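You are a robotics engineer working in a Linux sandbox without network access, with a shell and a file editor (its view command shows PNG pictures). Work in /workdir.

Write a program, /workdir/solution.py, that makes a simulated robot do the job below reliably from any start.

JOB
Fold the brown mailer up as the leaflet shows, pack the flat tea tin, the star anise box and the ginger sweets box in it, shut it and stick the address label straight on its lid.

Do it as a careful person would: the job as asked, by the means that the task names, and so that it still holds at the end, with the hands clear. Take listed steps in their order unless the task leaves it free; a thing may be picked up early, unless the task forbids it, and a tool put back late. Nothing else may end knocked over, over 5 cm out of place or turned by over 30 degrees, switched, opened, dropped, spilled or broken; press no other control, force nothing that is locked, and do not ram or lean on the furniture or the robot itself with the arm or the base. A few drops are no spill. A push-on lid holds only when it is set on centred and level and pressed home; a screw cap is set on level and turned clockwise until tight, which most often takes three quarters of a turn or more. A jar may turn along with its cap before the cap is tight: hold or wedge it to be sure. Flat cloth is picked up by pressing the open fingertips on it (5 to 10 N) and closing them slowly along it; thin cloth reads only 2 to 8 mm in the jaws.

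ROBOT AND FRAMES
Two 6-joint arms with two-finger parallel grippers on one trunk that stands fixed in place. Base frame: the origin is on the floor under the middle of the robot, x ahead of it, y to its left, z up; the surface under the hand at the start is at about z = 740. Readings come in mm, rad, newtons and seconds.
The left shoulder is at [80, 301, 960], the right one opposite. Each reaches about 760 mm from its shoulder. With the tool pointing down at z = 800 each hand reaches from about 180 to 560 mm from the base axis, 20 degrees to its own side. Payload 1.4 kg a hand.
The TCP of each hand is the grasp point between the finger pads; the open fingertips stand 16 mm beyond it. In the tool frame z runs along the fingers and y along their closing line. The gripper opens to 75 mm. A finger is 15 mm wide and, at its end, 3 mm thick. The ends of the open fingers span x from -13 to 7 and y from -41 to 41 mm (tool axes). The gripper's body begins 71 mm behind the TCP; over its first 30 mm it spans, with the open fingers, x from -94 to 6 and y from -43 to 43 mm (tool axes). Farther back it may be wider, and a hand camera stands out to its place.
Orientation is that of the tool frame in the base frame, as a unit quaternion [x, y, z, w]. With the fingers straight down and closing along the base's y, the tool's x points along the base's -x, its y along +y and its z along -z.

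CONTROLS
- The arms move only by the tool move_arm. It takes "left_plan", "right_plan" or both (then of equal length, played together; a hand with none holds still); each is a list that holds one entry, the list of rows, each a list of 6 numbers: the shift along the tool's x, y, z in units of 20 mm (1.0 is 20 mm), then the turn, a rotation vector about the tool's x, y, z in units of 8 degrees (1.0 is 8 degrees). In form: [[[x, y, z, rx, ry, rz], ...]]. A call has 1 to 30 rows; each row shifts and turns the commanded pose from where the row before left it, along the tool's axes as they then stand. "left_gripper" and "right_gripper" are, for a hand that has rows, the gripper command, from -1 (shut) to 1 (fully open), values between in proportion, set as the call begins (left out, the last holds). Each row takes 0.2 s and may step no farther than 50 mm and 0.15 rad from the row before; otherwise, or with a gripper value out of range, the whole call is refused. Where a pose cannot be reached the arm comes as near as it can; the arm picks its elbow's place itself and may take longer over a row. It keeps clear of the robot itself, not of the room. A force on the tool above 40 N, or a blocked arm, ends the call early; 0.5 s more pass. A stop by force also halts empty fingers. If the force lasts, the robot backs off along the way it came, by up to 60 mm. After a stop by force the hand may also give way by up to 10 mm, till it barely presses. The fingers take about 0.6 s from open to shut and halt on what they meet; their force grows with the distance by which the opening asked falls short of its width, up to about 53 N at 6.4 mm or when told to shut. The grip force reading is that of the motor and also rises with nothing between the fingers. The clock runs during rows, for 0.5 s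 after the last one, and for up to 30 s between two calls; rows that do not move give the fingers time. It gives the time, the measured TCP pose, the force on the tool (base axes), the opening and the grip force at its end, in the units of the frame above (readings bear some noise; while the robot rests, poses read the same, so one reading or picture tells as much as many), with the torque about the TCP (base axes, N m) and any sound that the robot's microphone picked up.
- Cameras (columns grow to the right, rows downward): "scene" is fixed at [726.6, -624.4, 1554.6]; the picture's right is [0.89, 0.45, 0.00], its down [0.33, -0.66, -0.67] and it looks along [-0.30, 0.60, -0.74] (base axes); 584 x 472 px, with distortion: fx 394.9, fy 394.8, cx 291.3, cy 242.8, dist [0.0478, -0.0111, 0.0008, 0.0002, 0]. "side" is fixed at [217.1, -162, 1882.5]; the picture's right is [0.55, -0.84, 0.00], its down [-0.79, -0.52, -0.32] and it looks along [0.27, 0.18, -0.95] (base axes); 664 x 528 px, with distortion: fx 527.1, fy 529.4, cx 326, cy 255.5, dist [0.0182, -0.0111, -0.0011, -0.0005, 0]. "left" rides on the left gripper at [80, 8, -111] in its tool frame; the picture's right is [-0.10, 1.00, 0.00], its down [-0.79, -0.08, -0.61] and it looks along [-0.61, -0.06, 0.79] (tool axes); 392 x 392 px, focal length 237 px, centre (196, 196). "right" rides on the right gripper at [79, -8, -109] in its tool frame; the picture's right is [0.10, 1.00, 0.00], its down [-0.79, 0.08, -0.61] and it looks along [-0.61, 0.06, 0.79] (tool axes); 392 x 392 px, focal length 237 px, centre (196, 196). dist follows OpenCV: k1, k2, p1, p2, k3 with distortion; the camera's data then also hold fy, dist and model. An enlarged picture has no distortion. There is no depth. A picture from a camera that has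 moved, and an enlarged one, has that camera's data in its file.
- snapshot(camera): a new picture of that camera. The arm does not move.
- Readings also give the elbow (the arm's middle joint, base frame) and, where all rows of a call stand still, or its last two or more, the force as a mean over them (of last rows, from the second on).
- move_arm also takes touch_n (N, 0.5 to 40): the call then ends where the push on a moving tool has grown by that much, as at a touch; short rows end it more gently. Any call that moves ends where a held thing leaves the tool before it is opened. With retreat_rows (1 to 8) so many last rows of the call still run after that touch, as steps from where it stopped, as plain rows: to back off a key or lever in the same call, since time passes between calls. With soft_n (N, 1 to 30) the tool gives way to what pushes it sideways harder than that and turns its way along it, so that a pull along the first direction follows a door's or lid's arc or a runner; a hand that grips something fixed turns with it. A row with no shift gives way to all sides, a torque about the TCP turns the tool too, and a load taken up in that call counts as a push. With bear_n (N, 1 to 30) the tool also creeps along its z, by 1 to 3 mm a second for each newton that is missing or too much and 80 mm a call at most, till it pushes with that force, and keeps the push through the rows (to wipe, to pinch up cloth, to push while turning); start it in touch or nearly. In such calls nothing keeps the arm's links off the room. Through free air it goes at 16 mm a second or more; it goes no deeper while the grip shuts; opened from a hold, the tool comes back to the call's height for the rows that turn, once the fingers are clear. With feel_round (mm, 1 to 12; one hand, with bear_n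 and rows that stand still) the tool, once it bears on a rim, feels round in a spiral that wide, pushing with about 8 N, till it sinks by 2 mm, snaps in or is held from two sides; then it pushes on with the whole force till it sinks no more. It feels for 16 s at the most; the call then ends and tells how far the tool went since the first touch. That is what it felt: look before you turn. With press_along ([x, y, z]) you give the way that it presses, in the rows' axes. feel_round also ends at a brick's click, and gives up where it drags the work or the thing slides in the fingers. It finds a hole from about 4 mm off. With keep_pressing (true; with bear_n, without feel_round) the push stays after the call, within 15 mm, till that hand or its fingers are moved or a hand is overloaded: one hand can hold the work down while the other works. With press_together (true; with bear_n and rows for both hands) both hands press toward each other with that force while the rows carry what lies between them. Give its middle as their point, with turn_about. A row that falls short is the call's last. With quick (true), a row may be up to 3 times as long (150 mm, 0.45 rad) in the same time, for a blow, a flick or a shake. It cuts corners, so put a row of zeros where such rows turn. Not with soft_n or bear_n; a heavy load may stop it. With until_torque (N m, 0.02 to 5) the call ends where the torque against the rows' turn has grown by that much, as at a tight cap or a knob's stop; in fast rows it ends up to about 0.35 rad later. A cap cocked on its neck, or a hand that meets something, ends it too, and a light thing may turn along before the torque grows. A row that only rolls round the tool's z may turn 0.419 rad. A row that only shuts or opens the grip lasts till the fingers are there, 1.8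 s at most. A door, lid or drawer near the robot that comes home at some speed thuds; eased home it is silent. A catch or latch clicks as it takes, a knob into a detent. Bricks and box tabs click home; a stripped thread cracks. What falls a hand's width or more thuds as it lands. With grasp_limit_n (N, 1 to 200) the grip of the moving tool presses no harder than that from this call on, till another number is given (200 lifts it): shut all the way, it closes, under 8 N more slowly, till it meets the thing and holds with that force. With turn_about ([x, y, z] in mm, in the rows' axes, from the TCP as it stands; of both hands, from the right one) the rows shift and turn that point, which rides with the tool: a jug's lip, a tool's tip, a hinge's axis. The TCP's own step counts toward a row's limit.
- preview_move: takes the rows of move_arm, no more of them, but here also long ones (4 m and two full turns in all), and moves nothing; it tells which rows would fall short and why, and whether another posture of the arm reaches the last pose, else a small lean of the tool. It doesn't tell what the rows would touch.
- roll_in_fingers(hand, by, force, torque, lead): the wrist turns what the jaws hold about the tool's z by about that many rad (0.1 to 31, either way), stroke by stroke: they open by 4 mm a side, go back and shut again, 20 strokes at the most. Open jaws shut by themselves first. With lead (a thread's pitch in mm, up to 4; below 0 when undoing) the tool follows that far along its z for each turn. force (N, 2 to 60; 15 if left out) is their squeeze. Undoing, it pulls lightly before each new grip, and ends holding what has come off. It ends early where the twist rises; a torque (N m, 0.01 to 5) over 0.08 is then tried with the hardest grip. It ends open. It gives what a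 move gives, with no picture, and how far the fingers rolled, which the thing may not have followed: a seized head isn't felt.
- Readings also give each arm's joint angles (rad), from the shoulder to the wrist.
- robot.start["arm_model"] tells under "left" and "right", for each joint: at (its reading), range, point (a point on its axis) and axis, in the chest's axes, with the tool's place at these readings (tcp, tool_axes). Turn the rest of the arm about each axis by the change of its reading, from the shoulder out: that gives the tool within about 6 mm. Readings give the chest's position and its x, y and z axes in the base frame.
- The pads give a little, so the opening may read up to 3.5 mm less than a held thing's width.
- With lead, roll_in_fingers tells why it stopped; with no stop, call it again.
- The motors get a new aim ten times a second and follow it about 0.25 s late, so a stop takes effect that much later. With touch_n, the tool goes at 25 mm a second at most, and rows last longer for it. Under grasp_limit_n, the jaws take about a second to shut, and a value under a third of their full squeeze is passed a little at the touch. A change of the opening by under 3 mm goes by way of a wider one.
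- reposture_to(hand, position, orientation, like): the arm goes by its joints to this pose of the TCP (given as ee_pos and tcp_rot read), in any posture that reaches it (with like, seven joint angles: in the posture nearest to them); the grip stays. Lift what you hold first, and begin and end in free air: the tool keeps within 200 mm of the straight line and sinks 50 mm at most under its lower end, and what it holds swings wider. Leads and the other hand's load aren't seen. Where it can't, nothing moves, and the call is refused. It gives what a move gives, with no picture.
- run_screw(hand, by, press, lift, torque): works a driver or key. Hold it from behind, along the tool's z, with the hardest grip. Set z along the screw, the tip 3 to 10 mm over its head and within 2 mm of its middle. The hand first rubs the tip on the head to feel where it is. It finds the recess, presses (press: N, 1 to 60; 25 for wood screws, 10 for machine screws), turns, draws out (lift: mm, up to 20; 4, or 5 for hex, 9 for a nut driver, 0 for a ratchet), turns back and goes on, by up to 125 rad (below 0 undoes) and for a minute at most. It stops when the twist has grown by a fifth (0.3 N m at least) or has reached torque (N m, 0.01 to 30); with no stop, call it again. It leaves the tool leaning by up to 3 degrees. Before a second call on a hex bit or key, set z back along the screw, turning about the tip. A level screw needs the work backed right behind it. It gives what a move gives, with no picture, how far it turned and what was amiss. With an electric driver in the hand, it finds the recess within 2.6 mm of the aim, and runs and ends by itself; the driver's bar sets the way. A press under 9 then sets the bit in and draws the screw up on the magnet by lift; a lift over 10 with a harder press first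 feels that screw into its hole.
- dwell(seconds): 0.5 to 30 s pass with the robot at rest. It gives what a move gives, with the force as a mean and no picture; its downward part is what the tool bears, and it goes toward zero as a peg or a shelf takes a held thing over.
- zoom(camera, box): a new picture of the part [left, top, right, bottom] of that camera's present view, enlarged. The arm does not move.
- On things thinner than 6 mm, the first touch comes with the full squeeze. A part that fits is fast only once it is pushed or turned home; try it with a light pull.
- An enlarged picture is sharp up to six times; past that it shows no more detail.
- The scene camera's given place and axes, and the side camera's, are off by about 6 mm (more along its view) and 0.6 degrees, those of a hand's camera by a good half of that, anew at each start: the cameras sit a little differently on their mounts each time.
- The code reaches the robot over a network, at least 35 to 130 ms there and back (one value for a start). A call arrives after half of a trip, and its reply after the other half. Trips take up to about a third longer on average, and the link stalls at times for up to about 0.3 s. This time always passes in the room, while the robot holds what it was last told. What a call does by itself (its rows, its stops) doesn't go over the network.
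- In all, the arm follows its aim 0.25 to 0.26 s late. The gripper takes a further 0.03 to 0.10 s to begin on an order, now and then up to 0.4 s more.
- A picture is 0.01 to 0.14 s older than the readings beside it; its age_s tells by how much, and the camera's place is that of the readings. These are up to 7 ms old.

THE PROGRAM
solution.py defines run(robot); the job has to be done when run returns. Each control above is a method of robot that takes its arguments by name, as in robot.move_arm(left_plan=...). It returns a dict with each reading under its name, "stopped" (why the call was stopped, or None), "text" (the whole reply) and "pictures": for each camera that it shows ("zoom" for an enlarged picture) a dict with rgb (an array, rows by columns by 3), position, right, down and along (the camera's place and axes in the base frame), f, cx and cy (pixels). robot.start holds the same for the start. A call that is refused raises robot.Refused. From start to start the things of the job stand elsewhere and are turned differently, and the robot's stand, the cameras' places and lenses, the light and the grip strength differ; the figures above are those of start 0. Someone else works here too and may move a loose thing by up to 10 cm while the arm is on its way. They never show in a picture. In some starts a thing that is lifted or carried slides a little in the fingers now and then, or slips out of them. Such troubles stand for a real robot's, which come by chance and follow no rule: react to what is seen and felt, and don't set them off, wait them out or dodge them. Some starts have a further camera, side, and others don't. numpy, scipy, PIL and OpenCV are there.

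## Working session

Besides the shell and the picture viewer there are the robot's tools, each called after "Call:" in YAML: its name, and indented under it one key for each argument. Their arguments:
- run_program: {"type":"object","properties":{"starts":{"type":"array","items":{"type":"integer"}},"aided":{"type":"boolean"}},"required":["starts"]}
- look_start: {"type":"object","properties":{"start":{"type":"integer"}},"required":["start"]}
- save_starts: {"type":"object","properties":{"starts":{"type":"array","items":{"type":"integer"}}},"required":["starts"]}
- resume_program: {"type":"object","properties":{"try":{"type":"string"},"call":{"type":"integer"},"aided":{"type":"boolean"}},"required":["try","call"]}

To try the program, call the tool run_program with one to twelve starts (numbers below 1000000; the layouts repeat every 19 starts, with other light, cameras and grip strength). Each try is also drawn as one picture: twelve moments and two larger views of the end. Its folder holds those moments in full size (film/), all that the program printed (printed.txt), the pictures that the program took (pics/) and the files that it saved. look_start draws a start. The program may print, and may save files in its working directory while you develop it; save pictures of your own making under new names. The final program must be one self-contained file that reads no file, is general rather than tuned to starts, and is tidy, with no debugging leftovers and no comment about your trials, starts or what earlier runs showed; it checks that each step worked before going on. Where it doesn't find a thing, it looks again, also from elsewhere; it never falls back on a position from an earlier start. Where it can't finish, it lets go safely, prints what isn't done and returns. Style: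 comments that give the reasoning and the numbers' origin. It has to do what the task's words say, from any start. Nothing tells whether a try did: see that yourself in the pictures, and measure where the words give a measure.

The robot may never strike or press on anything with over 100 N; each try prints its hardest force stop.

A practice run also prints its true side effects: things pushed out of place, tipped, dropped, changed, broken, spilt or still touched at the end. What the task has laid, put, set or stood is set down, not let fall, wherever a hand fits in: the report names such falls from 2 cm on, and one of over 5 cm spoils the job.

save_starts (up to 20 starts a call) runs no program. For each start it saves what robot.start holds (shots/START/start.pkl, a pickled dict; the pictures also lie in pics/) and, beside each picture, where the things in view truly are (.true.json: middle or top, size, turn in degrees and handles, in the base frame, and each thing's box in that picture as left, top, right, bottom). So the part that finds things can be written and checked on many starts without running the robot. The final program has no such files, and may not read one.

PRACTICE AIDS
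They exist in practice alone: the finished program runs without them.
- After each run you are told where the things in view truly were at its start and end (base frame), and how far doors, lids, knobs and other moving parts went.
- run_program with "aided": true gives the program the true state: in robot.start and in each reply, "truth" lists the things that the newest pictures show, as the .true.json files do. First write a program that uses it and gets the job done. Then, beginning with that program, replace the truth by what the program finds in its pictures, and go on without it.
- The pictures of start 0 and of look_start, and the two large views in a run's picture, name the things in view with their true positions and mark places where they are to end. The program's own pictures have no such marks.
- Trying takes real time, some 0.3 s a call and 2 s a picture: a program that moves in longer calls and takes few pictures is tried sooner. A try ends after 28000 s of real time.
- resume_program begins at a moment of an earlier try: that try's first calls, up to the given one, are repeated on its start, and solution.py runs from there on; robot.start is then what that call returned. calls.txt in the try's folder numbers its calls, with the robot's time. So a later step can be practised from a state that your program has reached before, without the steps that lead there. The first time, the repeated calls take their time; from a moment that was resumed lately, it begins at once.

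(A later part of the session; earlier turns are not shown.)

```bash
cd /workdir; ls; ls src exp; wc -l src/*.py; cat mk.sh
```

```text
__pycache__
ang.py
dry.py
dry2.py
ed.py
exp
g545.pkl
hist.py
jumps.py
lib.py
looks
mk.sh
mont.py
old
ov.py
pics
runs
sheet.py
shots
solution.py
src
st.py
start0
state
state.idx
tr.py
tt.py
v
wp.sh
zs.sh
exp:
a.py
b.py
base0.py
dev.py
e1.py
e2.py
e3.py
e4.py
e5.py
t.py

src:
00_head.py
10_geom.py
20_mailer.py
30_vision.py
35_things.py
40_arm.py
45_room.py
47_track.py
50_rig.py
55_sight.py
60_hands.py
65_goods.py
70_fold.py
75_lid.py
78_label.py
80_job.py
    10 src/00_head.py
   126 src/10_geom.py
    81 src/20_mailer.py
   114 src/30_vision.py
   107 src/35_things.py
   111 src/40_arm.py
   138 src/45_room.py
   154 src/47_track.py
   200 src/50_rig.py
   209 src/55_sight.py
   177 src/60_hands.py
   197 src/65_goods.py
   229 src/70_fold.py
   107 src/75_lid.py
   144 src/78_label.py
   127 src/80_job.py
  2231 total
#!/bin/sh
cd /workdir; cat src/[0-8]*.py exp/dev.py "$@" > solution.py && python3 -m py_compile solution.py
```

```bash
cd /workdir; cat src/00_head.py src/10_geom.py src/20_mailer.py
```

```text
import itertools

import cv2
import numpy as np
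from scipy import ndimage
from scipy.optimize import least_squares
from scipy.spatial import cKDTree
from scipy.spatial.transform import Rotation

X, Y, Z = np.eye(3)


# ---------------------------------------------------------------- poses (4 x 4 matrices, mm and degrees)

def unit(v):
    v = np.asarray(v, float)
    return v / np.linalg.norm(v)


def pose(position=(0, 0, 0), axes=np.eye(3)):
    T = np.zeros(np.broadcast_shapes(np.shape(position)[:-1], np.shape(axes)[:-2]) + (4, 4))
    T[..., :3, :3], T[..., :3, 3], T[..., 3, 3] = axes, position, 1
    return T


def spin(k, angles):
    """Rotations about the k-th axis by an array of angles (rad)."""
    R = np.zeros(np.shape(angles) + (3, 3))
    i, j = (k + 1) % 3, (k + 2) % 3
    R[..., k, k], R[..., i, i], R[..., j, i] = 1, np.cos(angles), np.sin(angles)
    R[..., j, j], R[..., i, j] = R[..., i, i], -R[..., j, i]
    return R


def turn(axis, degrees, about=(0, 0, 0)):
    R = cv2.Rodrigues(unit(axis) * np.radians(degrees))[0]
    return pose(np.asarray(about, float) - R @ about, R)


def twist(v):
    """The pose of a shift v[:3] (mm) and a rotation vector v[3:] (rad)."""
    return pose(v[:3], cv2.Rodrigues(np.array(v[3:6], float))[0])


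def inverse(T):
    return pose(-T[:3, :3].T @ T[:3, 3], T[:3, :3].T)


def apply(T, points):
    return np.asarray(points, float) @ T[:3, :3].T + T[:3, 3]


def rotvec(R):
    return Rotation.from_matrix(R[:3, :3]).as_rotvec()


def heading(v):
    return np.degrees(np.arctan2(v[1], v[0]))


def toward(degrees, rise=0.0):
    """The unit vector with this heading that rises by so many degrees."""
    a, e = np.radians([degrees, rise])
    return np.array([np.cos(a) * np.cos(e), np.sin(a) * np.cos(e), np.sin(e)])


def wrap(degrees, period=360):
    return (degrees + period / 2) % period - period / 2


def level_pose(x, y, z, yaw):
    return pose((x, y, z)) @ turn(Z, yaw)


def spot_of(T):
    return np.array([*T[:2, 3], heading(T[:3, 0])])


def blend(A, B, t):
    D = inverse(A) @ B
    return A @ twist(t * np.r_[D[:3, 3], rotvec(D)])


def gap(A, B):
    """How far apart two poses are: mm, degrees."""
    D = inverse(A) @ B
    return np.linalg.norm(D[:3, 3]), np.degrees(np.linalg.norm(rotvec(D)))


def within(A, B, mm, degrees):
    return max(np.divide(gap(A, B), (mm, degrees))) < 1


# ---------------------------------------------------------------- the arm's linkage
# Lengths and ranges are those of robot.start["arm_model"]. The angles here are: swing about z, three
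# pitches, the wrist's lean and its roll; the left and the right arm read them with mirrored signs.

UPPER_ARM, FOREARM, WRIST_LINK, ELBOW_CRANK = 264.0, 252.23, 74.0, 0.2402
WRIST_TO_TCP = np.array([44.0, 0.0, 166.3])
SHOULDER_OUT, SHOULDER_Z = 20.0, 960.0
ARM_BASE = {"left": np.array([60.0, 300.0, 0.0]), "right": np.array([60.0, -300.0, 0.0])}
JOINT_LOW = np.array([-2.58, -1.536, 0.035, -1.536, -1.536, -2.059])
JOINT_HIGH = np.array([2.58, 2.059, 3.054, 1.536, 1.536, 2.059])
STRAIGHT_DOWN = np.diag([-1.0, 1.0, -1.0])


def linkage(side, q):
    """The tool's pose, and a point and the axis of each joint, for one set of joint angles or many."""
    swung = spin(2, q[..., 0])
    upper = swung @ spin(1, q[..., 1])
    fore = upper @ spin(1, q[..., 2] - ELBOW_CRANK)
    pitched = fore @ spin(1, q[..., 3] + ELBOW_CRANK - np.pi)
    R = pitched @ spin(0, q[..., 4]) @ spin(2, q[..., 5]) @ STRAIGHT_DOWN
    links = [SHOULDER_Z * swung[..., 2], SHOULDER_OUT * swung[..., 0], UPPER_ARM * upper[..., 2],
             FOREARM * fore[..., 2], -WRIST_LINK * pitched[..., 2], 0 * R[..., 2]]
    points = ARM_BASE[side] + np.cumsum(np.stack(links, -2), -2)
    axes = np.stack([swung[..., 2]] + 3 * [swung[..., 1]] + [pitched[..., 0], -R[..., 2]], -2)
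    return pose(points[..., 5, :] + R @ WRIST_TO_TCP, R), points, axes


def joints_for(side, T):
    """The joint angles for tool poses, and the least room (degrees) that a joint has left; below 0 it is out of reach."""
    x, y, z = np.moveaxis(T[..., :3, 3] - T[..., :3, :3] @ WRIST_TO_TCP - ARM_BASE[side], -1, 0)
    swing = np.arctan2(y, x)
    M = spin(2, -swing) @ T[..., :3, :3] @ STRAIGHT_DOWN
    pitch, roll = np.arctan2(M[..., 0, 2], M[..., 2, 2]), np.arctan2(M[..., 1, 0], M[..., 1, 1])
    lean = -np.arcsin(np.clip(M[..., 1, 2], -1, 1))
    r = np.hypot(x, y) - SHOULDER_OUT + WRIST_LINK * np.sin(pitch)
    h = z - SHOULDER_Z + WRIST_LINK * np.cos(pitch)
    cosine = (r * r + h * h - UPPER_ARM ** 2 - FOREARM ** 2) / (2 * UPPER_ARM * FOREARM)
    bend = np.arccos(np.clip(cosine, -1, 1))
    shoulder = np.pi / 2 - np.arctan2(h, r) - np.arctan2(FOREARM * np.sin(bend), UPPER_ARM + FOREARM * np.cos(bend))
    elbow = bend + ELBOW_CRANK
    q = np.stack([swing, shoulder, elbow, pitch + np.pi - shoulder - elbow, lean, roll], -1)
    stretch = bend - 0.15 - 3 * np.maximum(cosine - 1, 0)
    return q, np.degrees(np.minimum(np.minimum(q - JOINT_LOW, JOINT_HIGH - q).min(-1), stretch))


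# ---------------------------------------------------------------- the mailer
# Its frame: the origin lies on the table under the middle of the floor panel, x runs to the right wall,
# y to the back wall. Outlines and creases are measured on an enlarged picture of the flat blank.

TABLE_Z = 740.0
CARD = 2.8


def both_halves(half):
    return half + [(-x, y) for x, y in half[::-1] if x]


def cut_blank():
    """Each panel by name: its parent, a point on its crease, the crease's axis and its outline."""
    panels = {
        "floor": (None, None, None, both_halves([(93.3, -59.1), (93.3, 59.1)])),
        "front": ("floor", (0, -59.1), -X, both_halves(
            [(0, -117), (5.5, -118.5), (9.5, -122.5), (11, -127.9), (90.5, -127.9), (90.5, -59.1)])),
        "back": ("floor", (0, 59.1), X, both_halves([(90.5, 59.1), (90.5, 128.3)])),
        "lid": ("back", (0, 128.3), X, both_halves([(82.7, 128.3), (82.7, 242.8)])),
        "flap": ("lid", (0, 242.8), X, both_halves(
            [(77.3, 242.8), (77.3, 283.5), (75.6, 291.9), (70.9, 299.1), (63.7, 303.8), (55.3, 305.5)])),
    }
    ear = [(90.5, 62.3), (141, 62.3), (144.5, 65.7), (144.5, 110.2), (120, 123.9), (90.5, 126)]
    for s, side in ((1, "right"), (-1, "left")):
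        for name, parent, crease, outline in (
                ("front ear", "front", 90.0, [(x, -y) for x, y in ear[::-1]]),
                ("back ear", "back", 90.0, ear),
                ("wall", "floor", 93.3, [(93.3, -60.5), (162.5, -60.5), (162.5, 60.5), (93.3, 60.5)]),
                ("rim", side + " wall", 162.5, [(162.5, -56.5), (169.1, -56.3), (169.1, 56.3), (162.5, 56.5)]),
                ("liner", side + " rim", 169.1, [(169.1, -56.3), (235.7, -53.7), (235.7, 53.7), (169.1, 56.3)]),
                ("wing", "lid", 81.4, [(82.7, 130.6), (92, 132), (102, 136), (112, 142.5), (121.5, 151.5),
                                       (131, 163), (141.7, 179.5), (141.7, 215.3), (82.7, 236.3)])):
            panels[side + " " + name] = (parent, (s * crease, 0), -s * Y, [(s * x, y) for x, y in outline[::s]])
    return panels


PANELS = cut_blank()


def folded(angles):
    """For each panel the move from its place in the flat blank to its place at these crease angles."""
    moves = {"floor": np.eye(4)}
    for name, (parent, crease, axis, _) in PANELS.items():
        if parent:
            moves[name] = moves[parent] @ turn(axis, angles.get(name, 0.0), (*crease, CARD / 2))
    return moves


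def depth_in(panel, spot):
    return cv2.pointPolygonTest(np.array(PANELS[panel][3], np.float32), (float(spot[0]), float(spot[1])), True)


def panel_at(spot):
    return max(PANELS, key=lambda name: depth_in(name, spot))


def panel_rims(spacing):
    """Points along all the panels' outlines in the flat blank, their outward normals and their panels' numbers."""
    rims = []
    for k, (*_, outline) in enumerate(PANELS.values()):
        corners = np.c_[outline, np.zeros(len(outline))]
        for a, b in zip(corners, np.roll(corners, -1, 0)):
            n = int(round(np.linalg.norm(b - a) / spacing))
            rims += [(a + (i + 0.5) / n * (b - a), unit(np.cross(b - a, Z)), k) for i in range(n)]
    return [np.array(column) for column in zip(*rims)]


def cut_edges():
    """Points along the flat blank's cut edge, on its upper face, and their outward normals."""
    points, normals, _ = panel_rims(4.0)
    free = np.array([max(depth_in(name, p + d * n) for name in PANELS for d in (1, 8)) < 0 for p, n in zip(points, normals)])
    at_tab = (abs(points[:, 0]) > 235) & (abs(abs(points[:, 1]) - 31) < 14)
    return points[free & ~at_tab] + CARD * Z, normals[free & ~at_tab]


BLANK_EDGE = cut_edges()
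PRESS_SPOTS = np.array([(x, y) for name in PANELS for x in range(-225, 226, 15) for y in range(-120, 300, 15)
                        if depth_in(name, (x, y)) > 16], float)
```

```bash
cd /workdir; cat src/30_vision.py src/35_things.py src/40_arm.py
```

```text
# ---------------------------------------------------------------- pictures

class View:
    """A picture without lens distortion, and the pose of its camera (x right, y down, z ahead)."""

    def __init__(self, picture, gains=1.0):
        self.K = np.array([[picture["f"], 0, picture["cx"] - 0.5],
                           [0, picture.get("fy", picture["f"]), picture["cy"] - 0.5], [0, 0, 1.0]])
        self.rgb = np.asarray(np.multiply(picture["rgb"], gains), np.float32)
        if picture.get("dist") is not None:
            self.rgb = cv2.undistort(self.rgb, self.K, np.array(picture["dist"], float))
        self.size = np.array(self.rgb.shape[1::-1])
        self.tones = tones(cv2.GaussianBlur(self.rgb, (0, 0), 0.7))
        axes = np.c_[picture["right"], picture["down"], picture["along"]]
        self.given = pose(picture["position"], Rotation.from_matrix(axes).as_matrix())
        self.camera = self.given

    def project(self, points, camera=None):
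        M = self.K @ inverse(self.camera if camera is None else camera)[:3]
        u, v, w = M[:, :3] @ np.reshape(points, (-1, 3)).T + M[:, 3:]
        return np.where(w > 1, np.array([u, v]) / np.maximum(w, 1), -999).T.reshape(np.shape(points)[:-1] + (2,))

    def rays(self, pixels):
        pixels = np.asarray(pixels, float)
        local = np.concatenate([(pixels - self.K[:2, 2]) / np.diag(self.K)[:2], np.ones_like(pixels[..., :1])], -1)
        return local @ self.camera[:3, :3].T / np.linalg.norm(local, axis=-1, keepdims=True)

    def sample(self, pixels):
        """The colours at a 2-D array of pixels; black outside the picture."""
        return cv2.remap(self.rgb, np.clip(pixels, -9, 9999).astype(np.float32), None, cv2.INTER_LINEAR)

    def tones_at(self, pixels):
        """Brightness, warmth and tint at a 2-D array of pixels; not a number where the picture doesn't show them."""
        return np.moveaxis(cv2.remap(self.tones, np.clip(pixels, -9, 9999).astype(np.float32), None, cv2.INTER_LINEAR,
                                     borderValue=3 * [np.nan]), -1, 0)

    def hide_behind(self, corners):
        pixels, mask = self.project(corners), np.zeros(self.tones.shape[:2], np.uint8)
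        if (pixels != -999).all():
            cv2.fillConvexPoly(mask, cv2.convexHull(pixels.astype(np.int32)), 1)
            self.tones[cv2.dilate(mask, np.ones((19, 19), np.uint8)) > 0] = np.nan

    def hide(self, middles, radii):
        """Blot out what these balls cover."""
        columns, rows = self.size
        rays = self.rays(np.stack(np.meshgrid(np.arange(1.5, columns + 2, 4), np.arange(1.5, rows + 2, 4)), -1))
        away = middles - self.camera[:3, 3]
        tangents = np.sum(away ** 2, 1) - radii ** 2
        # The balls round a hand's own camera are left out.
        covered = (rays @ away[tangents > 1600].T > np.sqrt(tangents[tangents > 1600])).any(-1)
        covered = ndimage.binary_dilation(covered)
        self.tones[np.kron(covered, np.ones((4, 4), bool))[:rows, :columns]] = np.nan


def tones(rgb):
    """Brightness, warmth (red over blue) and tint (green over the other two) as logarithms.

    A shadow changes only the first, and a camera's cast adds the same to all things.
    """
    r, g, b = np.moveaxis(np.log(rgb + 4), -1, 0)
    return np.stack([(r + g + b) / 3, r - b, g - (r + b) / 2], -1)


def ramp(value, none, full):
    return np.clip((value - none) / (full - none), 0, 1)


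def card_on_table(view, points, normals, camera, reach):
    """Seek the step from card to table across each model edge point, up to reach pixels off.

    Returns the pixels found, the edges' normals in the picture and which of them are clear steps.
    """
    at = view.project(points, camera)
    along = view.project(points + np.cross(Z, normals), camera) - at
    across = np.c_[along[:, 1], -along[:, 0]] / (np.linalg.norm(along, axis=1, keepdims=True) + 1e-9)
    across *= np.sign(np.sum(across * (view.project(points + normals, camera) - at), 1, keepdims=True))
    pad = 10
    offsets = np.arange(-2 * reach - pad, 2 * reach + pad + 1) * 0.5
    rgb = view.sample(at[:, None] + across[:, None] * offsets[:, None])
    warm = tones(ndimage.uniform_filter1d(rgb, 3, axis=1))[..., 1]
    inner, outer = warm[:, :-2 * pad], warm[:, 2 * pad:]
    # Red less most of blue is near zero both on the table and on the card's dark cut face.
    brown = rgb[..., 0] - 0.8 * rgb[..., 2]
    fall = -ndimage.gaussian_filter1d(brown, 1.5, axis=1, order=1)
    score = np.where((inner > 0.22) & (outer < 0.1) & (inner - outer > 0.5), fall[:, pad:-pad], 0)
    best = pad + np.argmax(score * (1 - 0.3 * abs(offsets[pad:-pad]) / reach), 1)
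    a, b, c = (fall[np.arange(len(at)), best + k] for k in (-1, 0, 1))
    found = (score.max(1) > 1) & (b >= a) & (b >= c)
    shift = offsets[best] + 0.25 * (c - a) / np.maximum(2 * b - a - c, 1e-6)
    return at + across * np.where(found, shift, 0)[:, None], across, found


def camera_from_blank(view, camera, reaches):
    """Refine a camera's pose in the flat blank's frame. Returns it with its information matrix, or None."""
    points, normals = BLANK_EDGE
    for reach in reaches:
        pixels, across, found = card_on_table(view, points, normals, camera, reach)
        if found.sum() < 60:
            return None

        def misfit(v):
            off = np.sum((view.project(points[found], camera @ twist(v)) - pixels[found]) * across[found], 1)
            return np.r_[off, 0.02 * reach * v * [1, 1, 1, 100, 100, 100]]

        fit = least_squares(misfit, np.zeros(6), loss="cauchy", f_scale=reach / 5, x_scale=[1, 1, 1, .005, .005, .005])
        camera = camera @ twist(fit.x)
    close = abs(fit.fun[:-6]) < 0.3 * reaches[-1]
    if close.sum() < max(80, 0.8 * len(close)):
        return None
    # Neighbouring edge points err alike, so each counts as good to half a pixel only.
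    jacobian = fit.jac[:-6][close] / 0.5
    return camera, jacobian.T @ jacobian


# ---------------------------------------------------------------- finding things by their outlines

class Look:
    """How a thing shows: points on its upper rim, their outward normals, how deep its sides go, and a test of
    the tones just inside and just outside the rim. The thing's frame lies on the table."""

    def __init__(self, points, normals, depth, test, size, period=360):
        self.points, self.normals, self.depth, self.test = points, normals, depth, test
        self.size, self.period = size, period
        self.per_mm = np.degrees(1 / np.linalg.norm(points[:, :2], axis=1).mean())

    def rim(self, view):
        return self.points, self.normals

    def match(self, view, spots, yaw, z, width, shares, most):
        """For each spot, how much of the rim passes the test when sampled at these shares of a width to either side."""
        points, normals = self.rim(view)
        R, stride = spin(2, np.radians(yaw)), 1 + len(points) // most
        rim, normals = points[::stride] @ R.T + np.c_[spots, np.full(len(spots), z)][:, None], normals[::stride] @ R.T
        # A side that faces the camera is part of the thing's outline down to its foot.
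        rim[..., 2] -= self.depth * (np.einsum("ijk,jk->ij", view.camera[:3, 3] - rim, normals) > 0)
        pixels = view.project(rim)
        across = view.project(rim + width * normals) - pixels
        # Colours bleed over some three pixels.
        across *= np.maximum(1, 3 / (np.hypot(across[..., :1], across[..., 1:]) + 1e-9))
        return np.mean([np.nan_to_num(self.test(view.tones_at(pixels - s * across), view.tones_at(pixels + s * across))).mean(1)
                        for s in shares], 0)

    def refine(self, views, x, y, yaw, z=TABLE_Z):
        """Climb to the best match. Returns its pose, and the share of the rim that each view shows there."""
        around = np.array([(i, j) for i in range(-2, 3) for j in range(-2, 3)])
        for step in np.geomspace(self.size / 3, 0.3, 7):
            spots, yaws = (x, y) + step * around, yaw + step * self.per_mm * np.arange(-2, 3)
            shares = np.array([[self.match(view, spots, a, z, 2.5 * step, (0.3, 0.65, 1), 120) for a in yaws] for view in views])
            i, j = np.unravel_index(shares.sum(0).argmax(), shares.shape[1:])
            (x, y), yaw = spots[j], yaws[i]
        return level_pose(x, y, z, yaw), shares[:, i, j]

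    def seek(self, views, low, high, yaws=None, z=TABLE_Z):
        """Search a stretch of the table, and refine the three likeliest places."""
        spots = np.stack(np.meshgrid(*(np.arange(a, b + 1, self.size) for a, b in zip(low, high))), -1).reshape(-1, 2)
        yaws = np.arange(*(yaws or (0, self.period)), self.size * self.per_mm)
        # A first pass at three turns thins the spots out.
        for tried, keep in ((yaws[len(yaws) // 6::len(yaws) // 3], 500), (yaws, None)):
            shares = np.array([sum(self.match(view, spots, a, z, self.size, [0.7], 40) for view in views) for a in tried])
            order = np.argsort(-shares.max(0))[:keep]
            spots, shares = spots[order], shares[:, order]
        found = []
        for _ in range(3):
            i, j = np.unravel_index(shares.argmax(), shares.shape)
            found.append(self.refine(views, *spots[j], yaws[i], z))
            shares[np.ix_(abs(wrap(yaws - yaws[i], self.period)) < 40, np.linalg.norm(spots - spots[j], axis=1) < 3 * self.size)] = 0
        return max(found, key=lambda f: f[1].sum())


def rectangle(width, length, T, spacing=6.0):
    """Points along a rectangle that lies round the origin of T, and their outward normals."""
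    sides = [(s * a / 2 * n + t * b * np.cross(Z, n), s * n) for n, a, b in ((X, width, length), (Y, length, width))
             for s in (1, -1) for t in np.linspace(-0.42, 0.42, int(b / spacing))]
    points, normals = map(np.array, zip(*sides))
    return apply(T, points), normals @ T[:3, :3].T


def card_edge(inner, outer):
    return ramp(inner[1] - outer[1], 0.3, 0.65) * ramp(abs(inner[2] - 0.06), 0.2, 0.12)


def feeder_edge(inner, outer):
    return ramp(inner[0] - outer[0], 0.1, 0.7) * ramp(abs(inner[1] - 0.13), 0.3, 0.2) * ramp(np.hypot(outer[1], 2 * outer[2]), 0.5, 0.35)


def paper_edge(inner, outer):
    return ramp(inner[0] - outer[0], 0.05, 0.25) * ramp(abs(inner[1] - 0.15), 0.27, 0.17) * ramp(abs(outer[1] - inner[1]), 0.06, 0.16)


def leaflet_edge(inner, outer):
    return ramp(inner[1] - outer[1], 0.08, 0.22) * ramp(inner[1], 0.42, 0.32) * ramp(inner[0] - outer[0], -0.1, 0.25)


def colour_edge(hue, vivid):
    """A test for the rim of a thing of this hue (degrees from warm toward green) that lies at least this far from grey.

    Sheen and overexposure bleach a top and turn its hue by up to 17 degrees.
    """
    def strength(tone):
        u, v = tone[1] - 0.13, 2.5 * tone[2]
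        return ramp(np.hypot(u, v), 0.45 * vivid, vivid) * ramp(abs(np.degrees(np.arctan2(v, u)) - hue), 27, 17)

    return lambda inner, outer: np.maximum(strength(inner) - strength(outer), 0)


# Width, length and height. A good's frame lies under the middle of its base, with y along its length.
GOODS = {"star anise box": np.array([46.0, 75.0, 16.0]), "ginger sweets box": np.array([48.0, 80.0, 16.0]),
         "flat tea tin": np.array([52.0, 85.0, 17.0])}
GOOD_COLOURS = {"star anise box": (-45, 0.85), "ginger sweets box": (48, 0.9), "flat tea tin": (98, 0.5)}
# The label's frame lies at its middle, with y toward the end that still sticks to the feeder.
LABEL_SIZE, LABEL_ON_FEEDER = (60.0, 90.0), pose(75 * Z)
# The leaflet's frame lies at the middle of its lower edge, with y toward its back.
LEAFLET_SHEET = turn(X, 61) @ pose(151 * Y)

LOOKS = {"blank": Look(*BLANK_EDGE, 0, card_edge, 22),
         "feeder": Look(*rectangle(*LABEL_SIZE, LABEL_ON_FEEDER), 0, feeder_edge, 10),
         "label": Look(*rectangle(*LABEL_SIZE, np.eye(4)), 0, paper_edge, 8),
         "leaflet": Look(*rectangle(420, 302, LEAFLET_SHEET, 15), 0, leaflet_edge, 20),
         **{name: Look(*rectangle(w, n, pose(h * Z)), h, colour_edge(*GOOD_COLOURS[name]), 9, 180) for name, (w, n, h) in GOODS.items()}}


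# ---------------------------------------------------------------- where a hand truly is

TIP = np.array([2.0, 0.0, 16.0])
# N m per rad, from how far each joint trails its aim under a known force.
JOINT_STIFFNESS = np.array([300.0, 400.0, 250.0, 22.0, 18.0, 10.0])


def gravity_torques(T, points, axes):
    """The torque (N m) of the arm's own weight at each joint, from rough masses of its links."""
    masses = np.array([0.0, 1.5, 1.0, 0.5, 0.4, 0.55])[:, None]
    p = np.moveaxis(points, -2, 0)
    centres = np.stack([p[0], (p[1] + p[2]) / 2, (p[2] + p[3]) / 2, 0.3 * p[3] + 0.7 * p[4] + 50 * axes[..., 4, :],
                        p[4], T[..., :3, :] @ (-44, 0, -95, 1)], -2)
    beyond = np.triu(np.ones((6, 6)))
    levers = beyond @ (masses * centres) - (beyond @ masses) * points
    return 9.81e-3 * (levers[..., 0] * axes[..., 1] - levers[..., 1] * axes[..., 0])


def pressing(side, T, force):
    """The pose to aim at so that the soft joints leave the tool at T and its tip pushes with this force."""
    q = joints_for(side, T)[0]
    there, points, axes = linkage(side, q)
    torques = np.sum(axes * np.cross(apply(T, TIP) - points, force), 1) / 1000
    return linkage(side, q + torques / JOINT_STIFFNESS)[0] @ inverse(there) @ T


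class Arm:
    """One arm: the pose that it was last told, and a model of how its true pose differs from its readings."""

    # The model's terms with their usual size and spread: zero errors of the joints, their give per N m,
    # their play, shift and tilt of the arm's base, shift and turn of the camera on its mount.
    USUAL = np.r_[np.zeros(6), np.radians([0, .02, .02, .25, .25, 0, 0, 0, 0, .15, .08, 0]), np.zeros(11)]
    SPREAD = np.r_[np.radians([1.5, 1.2, 1.2, 2.5, 2.5, 2.5, 0, .05, .08, .25, .25, 0, 0, .03, .03, .15, .1, 0]),
                   10, 10, 6, np.radians([1.2, 1.5]), 3, 3, 4, np.radians([.4, .4, .4])]
    # What play is left over from one picture to the next, mostly at the two joints that gravity doesn't load.
    PLAY = np.radians([.07, .02, .02, .05, .08, .15])

    def __init__(self, side, reply):
        self.side = side
        self.forget()
        self.take(reply)
        # The rows of a move are steps from the last commanded pose, which is not told and so has to be tracked.
        self.aim, self.astray = self.read, True
        self.mount = inverse(self.read) @ View(reply["pictures"][side]).given if side in reply.get("pictures", {}) else None

    def forget(self):
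        self.terms, self.sightings = self.USUAL.copy(), []

    def take(self, reply):
        self.read = pose(reply[self.side + "_ee_pos"], Rotation.from_quat(reply[self.side + "_tcp_rot"]).as_matrix())
        self.opening = reply[self.side + "_opening"]
        self.force = np.array(reply[self.side + "_force"])

    def base(self, terms):
        foot = ARM_BASE[self.side] + SHOULDER_Z * Z
        return pose(foot) @ twist(np.r_[terms[18:23], 0]) @ pose(-foot)

    def joint_errors(self, q, terms):
        load = gravity_torques(*linkage(self.side, q))
        return terms[:6] + terms[6:12] * load + terms[12:18] * np.tanh(load / 0.05)

    def true_of(self, read, terms=None):
        terms = self.terms if terms is None else terms
        q = joints_for(self.side, read)[0]
        # The last factor restores what the linkage can't, for a pose just out of its reach.
        return (self.base(terms) @ linkage(self.side, q + self.joint_errors(q + terms[:6], terms))[0]
                @ np.linalg.inv(linkage(self.side, q)[0]) @ read)

    def joints(self, T):
        """The joint readings that put the tool truly at T, and the least room (degrees) that they leave."""
        q, room = joints_for(self.side, inverse(self.base(self.terms)) @ T)
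        q = q - self.joint_errors(q, self.terms)
        return q, np.minimum(room, np.degrees(np.minimum(q - JOINT_LOW, JOINT_HIGH - q).min(-1)))

    def read_of(self, T):
        """The pose to command for the true pose T, drawn in where it would straighten the elbow or pass a joint's range."""
        q = self.joints(T)[0]
        q = q + max(ELBOW_CRANK + 0.15 - q[2], 0) * np.array([0, -0.5, 1, -0.5, 0, 0])
        return linkage(self.side, np.clip(q, JOINT_LOW, JOINT_HIGH))[0]

    @property
    def pose(self):
        return self.true_of(self.read)

    @property
    def goal(self):
        return self.true_of(self.aim)

    def camera(self, read=None, terms=None):
        terms = self.terms if terms is None else terms
        return self.true_of(self.read if read is None else read, terms) @ self.mount @ twist(terms[23:])

    def learn(self, camera, information):
        """Refit the model, given one more true pose of the camera."""
        _, points, axes = linkage(self.side, joints_for(self.side, self.read)[0])
        play = np.c_[np.cross(axes, camera[:3, 3] - points) @ camera[:3, :3], axes @ camera[:3, :3]].T * self.PLAY
        noise = np.linalg.inv(information) + play @ play.T + np.diag([.1, .1, .1, 3e-4, 3e-4, 3e-4]) ** 2
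        self.sightings.append((self.read, inverse(camera), np.linalg.inv(np.linalg.cholesky(noise))))
        reads, seen, weights = map(np.array, zip(*self.sightings))

        def misfit(x):
            D = seen @ self.camera(reads, self.USUAL + self.SPREAD * x)
            offs = np.c_[D[:, :3, 3], Rotation.from_matrix(D[:, :3, :3]).as_rotvec()]
            return np.r_[(weights @ offs[..., None]).ravel(), x]

        first = (self.terms - self.USUAL) / np.maximum(self.SPREAD, 1e-12)
        fit = least_squares(misfit, first, loss="soft_l1", f_scale=2.5, max_nfev=12)
        self.terms = self.USUAL + self.SPREAD * fit.x
        return np.sqrt(np.mean(fit.fun[:-len(first)] ** 2))
```

```bash
cd /workdir; cat src/45_room.py src/47_track.py
```

```text
# ---------------------------------------------------------------- keeping clear

def hand_balls():
    """The hand as balls (x, y, z, radius, share of the opening), from the figures given and pictures of it."""
    balls = []
    # A finger is a wedge of 15 degrees whose one edge runs straight while the other flares toward -x.
    for z, back in ((13.5, -3), (8, -8), (2, -13), (-6, -19), (-16, -27), (-28, -37), (-41, -52), (-54, -80)):
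        r = max(2.5, 1.25 + 0.15 * (16 - z))
        for x in np.linspace(7 - r, back, int(np.ceil((7 - r - back) / (2.2 * r))) + 1):
            balls += [(x, s * (1.25 + 0.15 * (16 - z)), z, r, s / 2) for s in (1, -1)]
    balls += [(x, y, -80, 15, 0) for x in (-8, -32, -56, -80) for y in (-29, 0, 29)]
    balls += [(-44, 0, z, 32, 0) for z in (-112, -140, -166)] + [(-80, 0, -108, 18, 0)]
    balls += [(x, 0, -111, 12, 0) for x in (0, 20, 40, 60)] + [(80, 0, -111, 24, 0)]
    return np.array(balls)


HAND_BALLS = hand_balls()
# So many balls come first that make up the fingers' ends, which may touch the work.
FINGER_ENDS = int((HAND_BALLS[:, 2] > -20).sum())
# The clearance that each ball would like: little at the fingertips, whose place is known best.
ELBOW_ROOM = np.r_[np.minimum(4 + 0.2 * (16 - HAND_BALLS[:, 2]), 20), [25] * 12]
# The skin of the shut fingers' ends.
FINGER_SKIN = np.array([(x, y, 16 - s) for s in np.arange(0, 40, 2.0) for x in np.linspace(-3 - 0.84 * s, 7, 3 + int(s / 10))
                        for y in (-2.6 - 0.27 * s, 2.6 + 0.27 * s)])


def arm_balls(side, T, opening):
    """Middles and radii of balls that cover the whole arm with its tool at T (one pose or many)."""
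    _, p, axes = linkage(side, joints_for(side, T)[0])
    local = HAND_BALLS[:, :3] + np.outer(HAND_BALLS[:, 4] * opening, Y)
    hand = local @ np.swapaxes(T[..., :3, :3], -1, -2) + T[..., None, :3, 3]
    p, lean = np.moveaxis(p, -2, 0), axes[..., 4, :]
    wrist = [p[4] + 62 * lean, (p[3] + p[4]) / 2 + 40 * lean]
    links = [p[k] + t * (p[k + 1] - p[k]) for k in (1, 2) for t in (0.2, 0.4, 0.6, 0.8, 1.0)]
    return np.concatenate([hand, np.stack(wrist + links, -2)], -2), np.r_[HAND_BALLS[:, 3], [40] * 12]


class Prism:
    """An obstacle: a convex outline in the frame T, between two heights."""

    def __init__(self, T, outline, low, high):
        self.frame, self.half = T @ pose((0, 0, (low + high) / 2)), (high - low) / 2
        self.outline = cv2.convexHull(np.array(outline, np.float32))[:, 0]
        edges = np.roll(self.outline, -1, 0) - self.outline
        self.normals = edges[:, ::-1] * (1, -1) / np.linalg.norm(edges, axis=1, keepdims=True)
        self.offsets = np.sum(self.normals * self.outline, 1)

    def distance(self, points):
        local = apply(inverse(self.frame), points.reshape(-1, 3)).T
        aside, above = (self.normals @ local[:2] - self.offsets[:, None]).max(0), abs(local[2]) - self.half
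        outside = np.sqrt(np.maximum(aside, 0) ** 2 + np.maximum(above, 0) ** 2)
        return (outside + np.minimum(np.maximum(aside, above), 0)).reshape(points.shape[:-1])


class Balls:
    """An arm as an obstacle to the other one."""

    def __init__(self, middles, radii):
        self.groups = [(cKDTree(middles[radii == r]), r) for r in np.unique(radii[radii > 11.9])]
        self.groups += [(cKDTree(middles[(radii > low) & (radii <= high)]), high - 1) for low, high in ((0, 5), (5, 11.9))]
        self.all = cKDTree(middles)

    def distance(self, points):
        distance = np.full(points.shape[:-1], 80.0)
        near = self.all.query(points, distance_upper_bound=120, eps=0.2)[0] < 120
        distance[near] = np.min([tree.query(points[near])[0] - r for tree, r in self.groups], 0)
        return distance


def block(T, low, high):
    return Prism(T, [(x, y) for x in (low[0], high[0]) for y in (low[1], high[1])], low[2], high[2])


def panel_prisms(place, angles):
    return {name: Prism(place @ move, PANELS[name][3], 0, CARD) for name, move in folded(angles).items()}


def own_clearance(side, q):
    """How far the arm is from where the robot, going by these joint readings, stops it.

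    That is with the hand 70 mm off the axis of its shoulder or 50 off the upper arm's, or just within the slab's room.
    """
    (middles, radii), n = arm_balls(side, linkage(side, q)[0], 0), len(HAND_BALLS)
    hand, size = middles[..., n - 1::-4, :], radii[n - 1::-4]
    upper_arm = np.linalg.norm(hand[..., None, :] - middles[..., None, n + 2:n + 7, :], axis=-1).min(-1) - 50
    shoulder = np.linalg.norm(hand - ARM_BASE[side] - np.minimum(hand[..., 2:], SHOULDER_Z) * Z, axis=-1) - 70
    return np.minimum((np.minimum(upper_arm, shoulder) - size).min(-1), (FURNITURE["slab"].distance(middles) - radii).min(-1) + 11)


def clearance(arm, T, opening, obstacles):
    middles, radii = arm_balls(arm.side, T, opening)
    return np.min([own_clearance(arm.side, arm.joints(T)[0])] + [(o.distance(middles) - radii).min(-1) for o in obstacles.values()], 0)


def strain(arm, poses, opening, obstacles, touching=()):
    """A cost for each pose: 0 with room all round, about 1 for each thing that it grazes, and far more for a clash."""
    q, room = arm.joints(poses)
    cost = np.where(room < 0, 1e4, 1.5 * np.maximum(1 - room / 22, 0) ** 2 + np.maximum(8 - room, 0) ** 2)
    middles, radii = arm_balls(arm.side, poses[room >= 0], opening)
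    cost[room >= 0] += np.maximum(12 - own_clearance(arm.side, q[room >= 0]), 0)
    for name, obstacle in obstacles.items():
        clear = obstacle.distance(middles) - radii
        clear[:, :FINGER_ENDS] += 99 * (name in touching)
        near = np.clip(1 - clear / ELBOW_ROOM, 0, 1) ** 2
        cost[room >= 0] += 2 * near[:, FINGER_ENDS:].max(1) + near[:, :FINGER_ENDS].max(1) + np.maximum(-clear, 0).sum(1)
    return cost


def stances():
    """Orientations of a hand about 14 degrees apart that point level or down, and the neighbours of each."""
    axes = [spin(2, a) @ spin(1, np.radians(90 + dip)) @ spin(2, np.radians(np.arange(0, 360, 15)))
            for dip in (90, 78, 66, 54, 43, 32, 21, 10)
            for a in np.linspace(0, 2 * np.pi, int(26 * np.cos(np.radians(dip))) + 1, endpoint=False)]
    axes = np.concatenate(axes)
    apart, neighbours = cKDTree(axes.reshape(-1, 9)).query(axes.reshape(-1, 9), 24)
    return axes, neighbours, np.degrees(apart / np.sqrt(2))


STANCES, NEIGHBOURS, APART = stances()

# The table, the slab that carries the arms and the mast on it, with the room that the robot keeps round them.
FURNITURE = {"table": block(np.eye(4), (-500, -2000, 0), (2000, 2000, TABLE_Z)),
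             "slab": block(np.eye(4), (-70, -430, 810), (182, 430, 870)),
             "mast": block(np.eye(4), (-100, -60, 0), (40, 60, 1700))}


def obstacle(name, T):
    if name == "feeder":
        return block(T, (-56, -22, 0), (56, 94, 74))
    if name == "label":
        # Its sticky end juts out of the feeder, and the least touch takes it along.
        return block(T, (-38, -53, 67), (38, 0, 83))
    if name == "leaflet":
        # The easel is a triangle seen from its side.
        return Prism(T @ pose(axes=np.c_[Y, Z, X]), [(-8, 0), (146, 275), (240, 0)], -215, 215)
    return block(T, GOODS[name] * (-0.5, -0.5, 0), GOODS[name] * (0.5, 0.5, 1))


# ---------------------------------------------------------------- following the mailer in pictures

RIM_POINTS, RIM_NORMALS, RIM_PANELS = panel_rims(7.0)
FLAT_PANELS = list(panel_prisms(np.eye(4), {}).values())
# Colours are judged so many pixels to either side of an edge.
BESIDE = 4


def panel_frames(place, angles):
    return place @ np.array(list(folded(angles).values()))


def laid(spot, angles, lying):
    """The mailer's place if this panel lies on the table as it would with the flat blank at spot (x, y, yaw)."""
    return level_pose(spot[0], spot[1], TABLE_Z, spot[2]) @ inverse(folded(angles)[lying])


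class Edges:
    """The points on the mailer's edges that a view should show. Some are on its outline, the others have card behind them."""

    def __init__(self, view, frames):
        self.view, self.panels, eye = view, RIM_PANELS, view.camera[:3, 3]
        back = np.linalg.inv(frames)
        eyes = back[:, :3] @ (*eye, 1) - CARD / 2 * Z
        self.local = np.c_[RIM_POINTS[:, :2], CARD * (eyes[RIM_PANELS, 2] > 0), np.ones(len(RIM_POINTS))]
        points, axes = self.points(frames), frames[RIM_PANELS, :3, :3]
        outward = np.einsum("ijk,ik->ij", axes, RIM_NORMALS)
        across = np.cross(np.cross(axes[..., 2], outward), points - eye)
        across *= np.sign(np.sum(across * outward, 1, keepdims=True)) / np.linalg.norm(across, axis=1, keepdims=True)
        beside = across * BESIDE / view.K[0, 0] * ((points - eye) @ view.camera[:3, 2:3])
        probes = np.stack([points - beside, points + beside, points])
        hits, heights = [], []
        for panel, B, e in zip(FLAT_PANELS, back, eyes):
            rays = apply(B, probes) - CARD / 2 * Z - e
            far = -e[2] / (rays[:2, :, 2:] + 1e-9)
            hits.append((far[..., 0] > 0) & (((e[:2] + far * rays[:2, :, :2]) @ panel.normals.T - panel.offsets).max(2) < 1))
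            heights.append((rays[2, :, 2] + e[2]) * np.sign(e[2]))
        (inner, outer), heights = np.swapaxes(hits, 0, 1), np.array(heights)
        flush = (heights < 5) & (abs(frames[:, :3, 2] @ axes[..., 2].T) > 0.85)
        pixels = view.project(points)
        keep = inner.any(0) & ~((inner | outer) & (heights < -3) | outer & flush).any(0) & np.isfinite(view.tones_at(pixels[None])[0, 0])
        self.local, self.panels, self.pixels, self.normals = self.local[keep], RIM_PANELS[keep], pixels[keep], across[keep]
        self.outline = ~outer.any(0)[keep]
        along = view.project((points + 7 * np.cross(axes[..., 2], outward))[keep]) - self.pixels
        length = np.linalg.norm(along, axis=1) + 1e-9
        self.across = np.c_[along[:, 1], -along[:, 0]] / length[:, None]
        self.across *= np.sign(np.sum(self.across * (view.project(probes[1, keep]) - self.pixels), 1, keepdims=True))
        # Edges that fall on one line in the picture, as those of a panel seen edge on do, share their weight.
        apart = self.pixels[:, None] - self.pixels
        in_line = (abs(np.sum(apart * self.across, 2)) < 2.5) & (abs(self.across @ self.across.T) > 0.9)
        layers = np.sum(in_line * np.maximum(1 - abs(np.sum(apart * along, 2)) / length ** 2, 0), 1)
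        self.weights = np.minimum(length / 4, 1) * np.where(self.outline, 1, 0.6) / np.maximum(layers, 1)

    def points(self, frames):
        return np.einsum("ijk,ik->ij", frames[self.panels, :3], self.local)

    def find(self, reach):
        """For each point how many pixels off the likeliest edge lies, and how clear and near it is (0 to 1).

        Also gives the sum of the evidence for this state of the mailer.
        """
        if not len(self.pixels):
            return np.zeros(0), np.zeros(0), 0.0
        pad = 2 * BESIDE
        offsets = np.arange(-2 * reach - pad, 2 * reach + pad + 1) * 0.5
        lines = self.pixels[:, None] + self.across[:, None] * offsets[:, None]
        light, warmth, tint = np.mean([self.view.tones_at(lines + s * self.across[:, None, ::-1] * (1, -1)) for s in (-2, 0, 2)], 0)
        inner, outer = warmth[:, :-2 * pad], warmth[:, 2 * pad:]

        def rise(signal):
            return signal[:, pad + 2:2 - pad] - signal[:, pad - 2:-2 - pad]

        # Toward the table the brown falls off; toward the pale wall the light grows.
        step = np.where(outer < 0.1, -rise(np.exp(light + warmth / 2) - 0.8 * np.exp(light - warmth / 2)) / 100, rise(light))
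        step = np.nan_to_num(np.where(self.outline[:, None], step, abs(rise(light))))
        peaks = step >= ndimage.maximum_filter1d(step, 5, axis=1, mode="constant", cval=9)
        on_card = ramp(inner, 0.25, 0.4) * ramp(abs(tint[:, :-2 * pad] - 0.06), 0.2, 0.12)
        clear = np.where(self.outline[:, None], ramp(inner - outer, 0.12, 0.3) * ramp(step, 0.01, 0.04), ramp(step, 0.03, 0.14) * (outer > 0.25))
        clear = np.nan_to_num(clear * on_card) * peaks * np.exp(-2 * (offsets[pad:-pad] / reach) ** 2)
        best = np.argmax(clear * abs(step) ** 0.3, 1)
        a, b, c = (step[np.arange(len(best)), np.clip(best + k, 0, 4 * reach)] for k in (-1, 0, 1))
        shown = np.isfinite(inner + outer)[:, 2 * reach]
        evidence = clear.max(1) - shown * np.where(self.outline, 0.35, 0.25) - (inner[:, 2 * reach] < 0)
        return offsets[best + pad] + 0.25 * (c - a) / np.maximum(2 * b - a - c, 1e-6) * (clear.max(1) > 0), clear.max(1), self.weights @ evidence


class Outline(Look):
    """The look of the mailer at these crease angles, for views that see it near this spot."""

    def __init__(self, spot, angles, lying):
        self.frames, self.rims = panel_frames(laid(spot, angles, lying), angles), {}
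        self.back = inverse(laid(spot, {}, "floor"))
        super().__init__(*BLANK_EDGE, 0, card_edge, 14)

    def rim(self, view):
        if view not in self.rims:
            edges = Edges(view, self.frames)
            points, normals = apply(self.back, edges.points(self.frames)), edges.normals @ self.back[:3, :3].T
            self.rims[view] = (points[edges.outline], normals[edges.outline]) if edges.outline.sum() > 15 else (Z[None], 0 * Z[None])
        return self.rims[view]


def evidence(views, spot, angles, lying, reach=4):
    frames = panel_frames(laid(spot, angles, lying), angles)
    return sum(Edges(view, frames).find(reach)[2] for view in views)


def polish(views, spot, angles, lying, reaches):
    """Fit the mailer's spot and all its angles to the edges nearby. Returns them, and the share of its outline that was found."""
    names = list(angles)
    first = np.r_[spot, list(angles.values()), np.zeros(2 * len(views))]
    # How far each may stray; the last are shifts of whole pictures, for what their cameras' poses are off.
    spread = np.r_[20, 20, 10, [1 if "rim" in name else 4 for name in names], 2 * len(views) * [0.4]]

    def frames_at(x):
        bent = dict(zip(names, x[3:]))
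        return panel_frames(laid(x[:3], bent, lying), bent)

    x = first
    for reach in reaches:
        seen = [Edges(view, frames_at(x)) for view in views]
        found = [edges.find(reach) for edges in seen]

        def misfit(x):
            frames, offs = frames_at(x), [(x - first) / spread]
            for edges, (shifts, clear, _), slip in zip(seen, found, x[3 + len(names):].reshape(-1, 2)):
                off = np.sum((edges.view.project(edges.points(frames)) + slip - edges.pixels) * edges.across, 1) - shifts
                # Far-off edges pull less and less (Cauchy's loss).
                offs.append(np.sign(off) * np.sqrt(0.5 * edges.weights ** 2 * clear * np.log1p((4 * off / reach) ** 2)) * max(reach / 4, 1))
            return np.concatenate(offs)

        x = least_squares(misfit, x, x_scale=spread, max_nfev=5).x
    shown = sum(edges.weights @ edges.outline for edges in seen)
    share = sum(edges.weights @ (edges.outline * clear) for edges, (_, clear, _) in zip(seen, found)) / (shown + 20)
    return x[:3], dict(zip(names, x[3:])), share


def track(views, spot, angles, lying, unsure, wide):
    """The mailer's spot and angles from a guess at them. The angles named as unsure may be far off; if wide, the spot too."""
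    angles, outline = dict(angles), Outline(spot, angles, lying)
    if wide:
        spot = spot_of(outline.seek(views, spot[:2] - 170, spot[:2] + 170, (spot[2] - 50, spot[2] + 50))[0])
    spot = spot_of(Outline(spot, angles, lying).refine(views, *spot)[0])
    # An upright back wall stays wherever a touch leaves it, within some 20 degrees.
    loose = ["back"] if angles["back"] > 30 and "back" not in unsure else []
    for name in loose + list(unsure) * min(len(unsure), 2):
        guess = unsure.get(name, angles[name])
        tried = np.arange(-15 if name in unsure else guess - 22, guess + 25, 1.5 if name in ("back", lying) else 3)
        scores = [evidence(views, spot, {**angles, name: a}, lying) + 3 * np.exp(-((a - guess) / 14) ** 2) for a in tried]
        angles[name] = tried[np.argmax(scores)]
        note("scan", name, tried, scores)
    return polish(views, spot, angles, lying, (10, 6, 4, 3))
```

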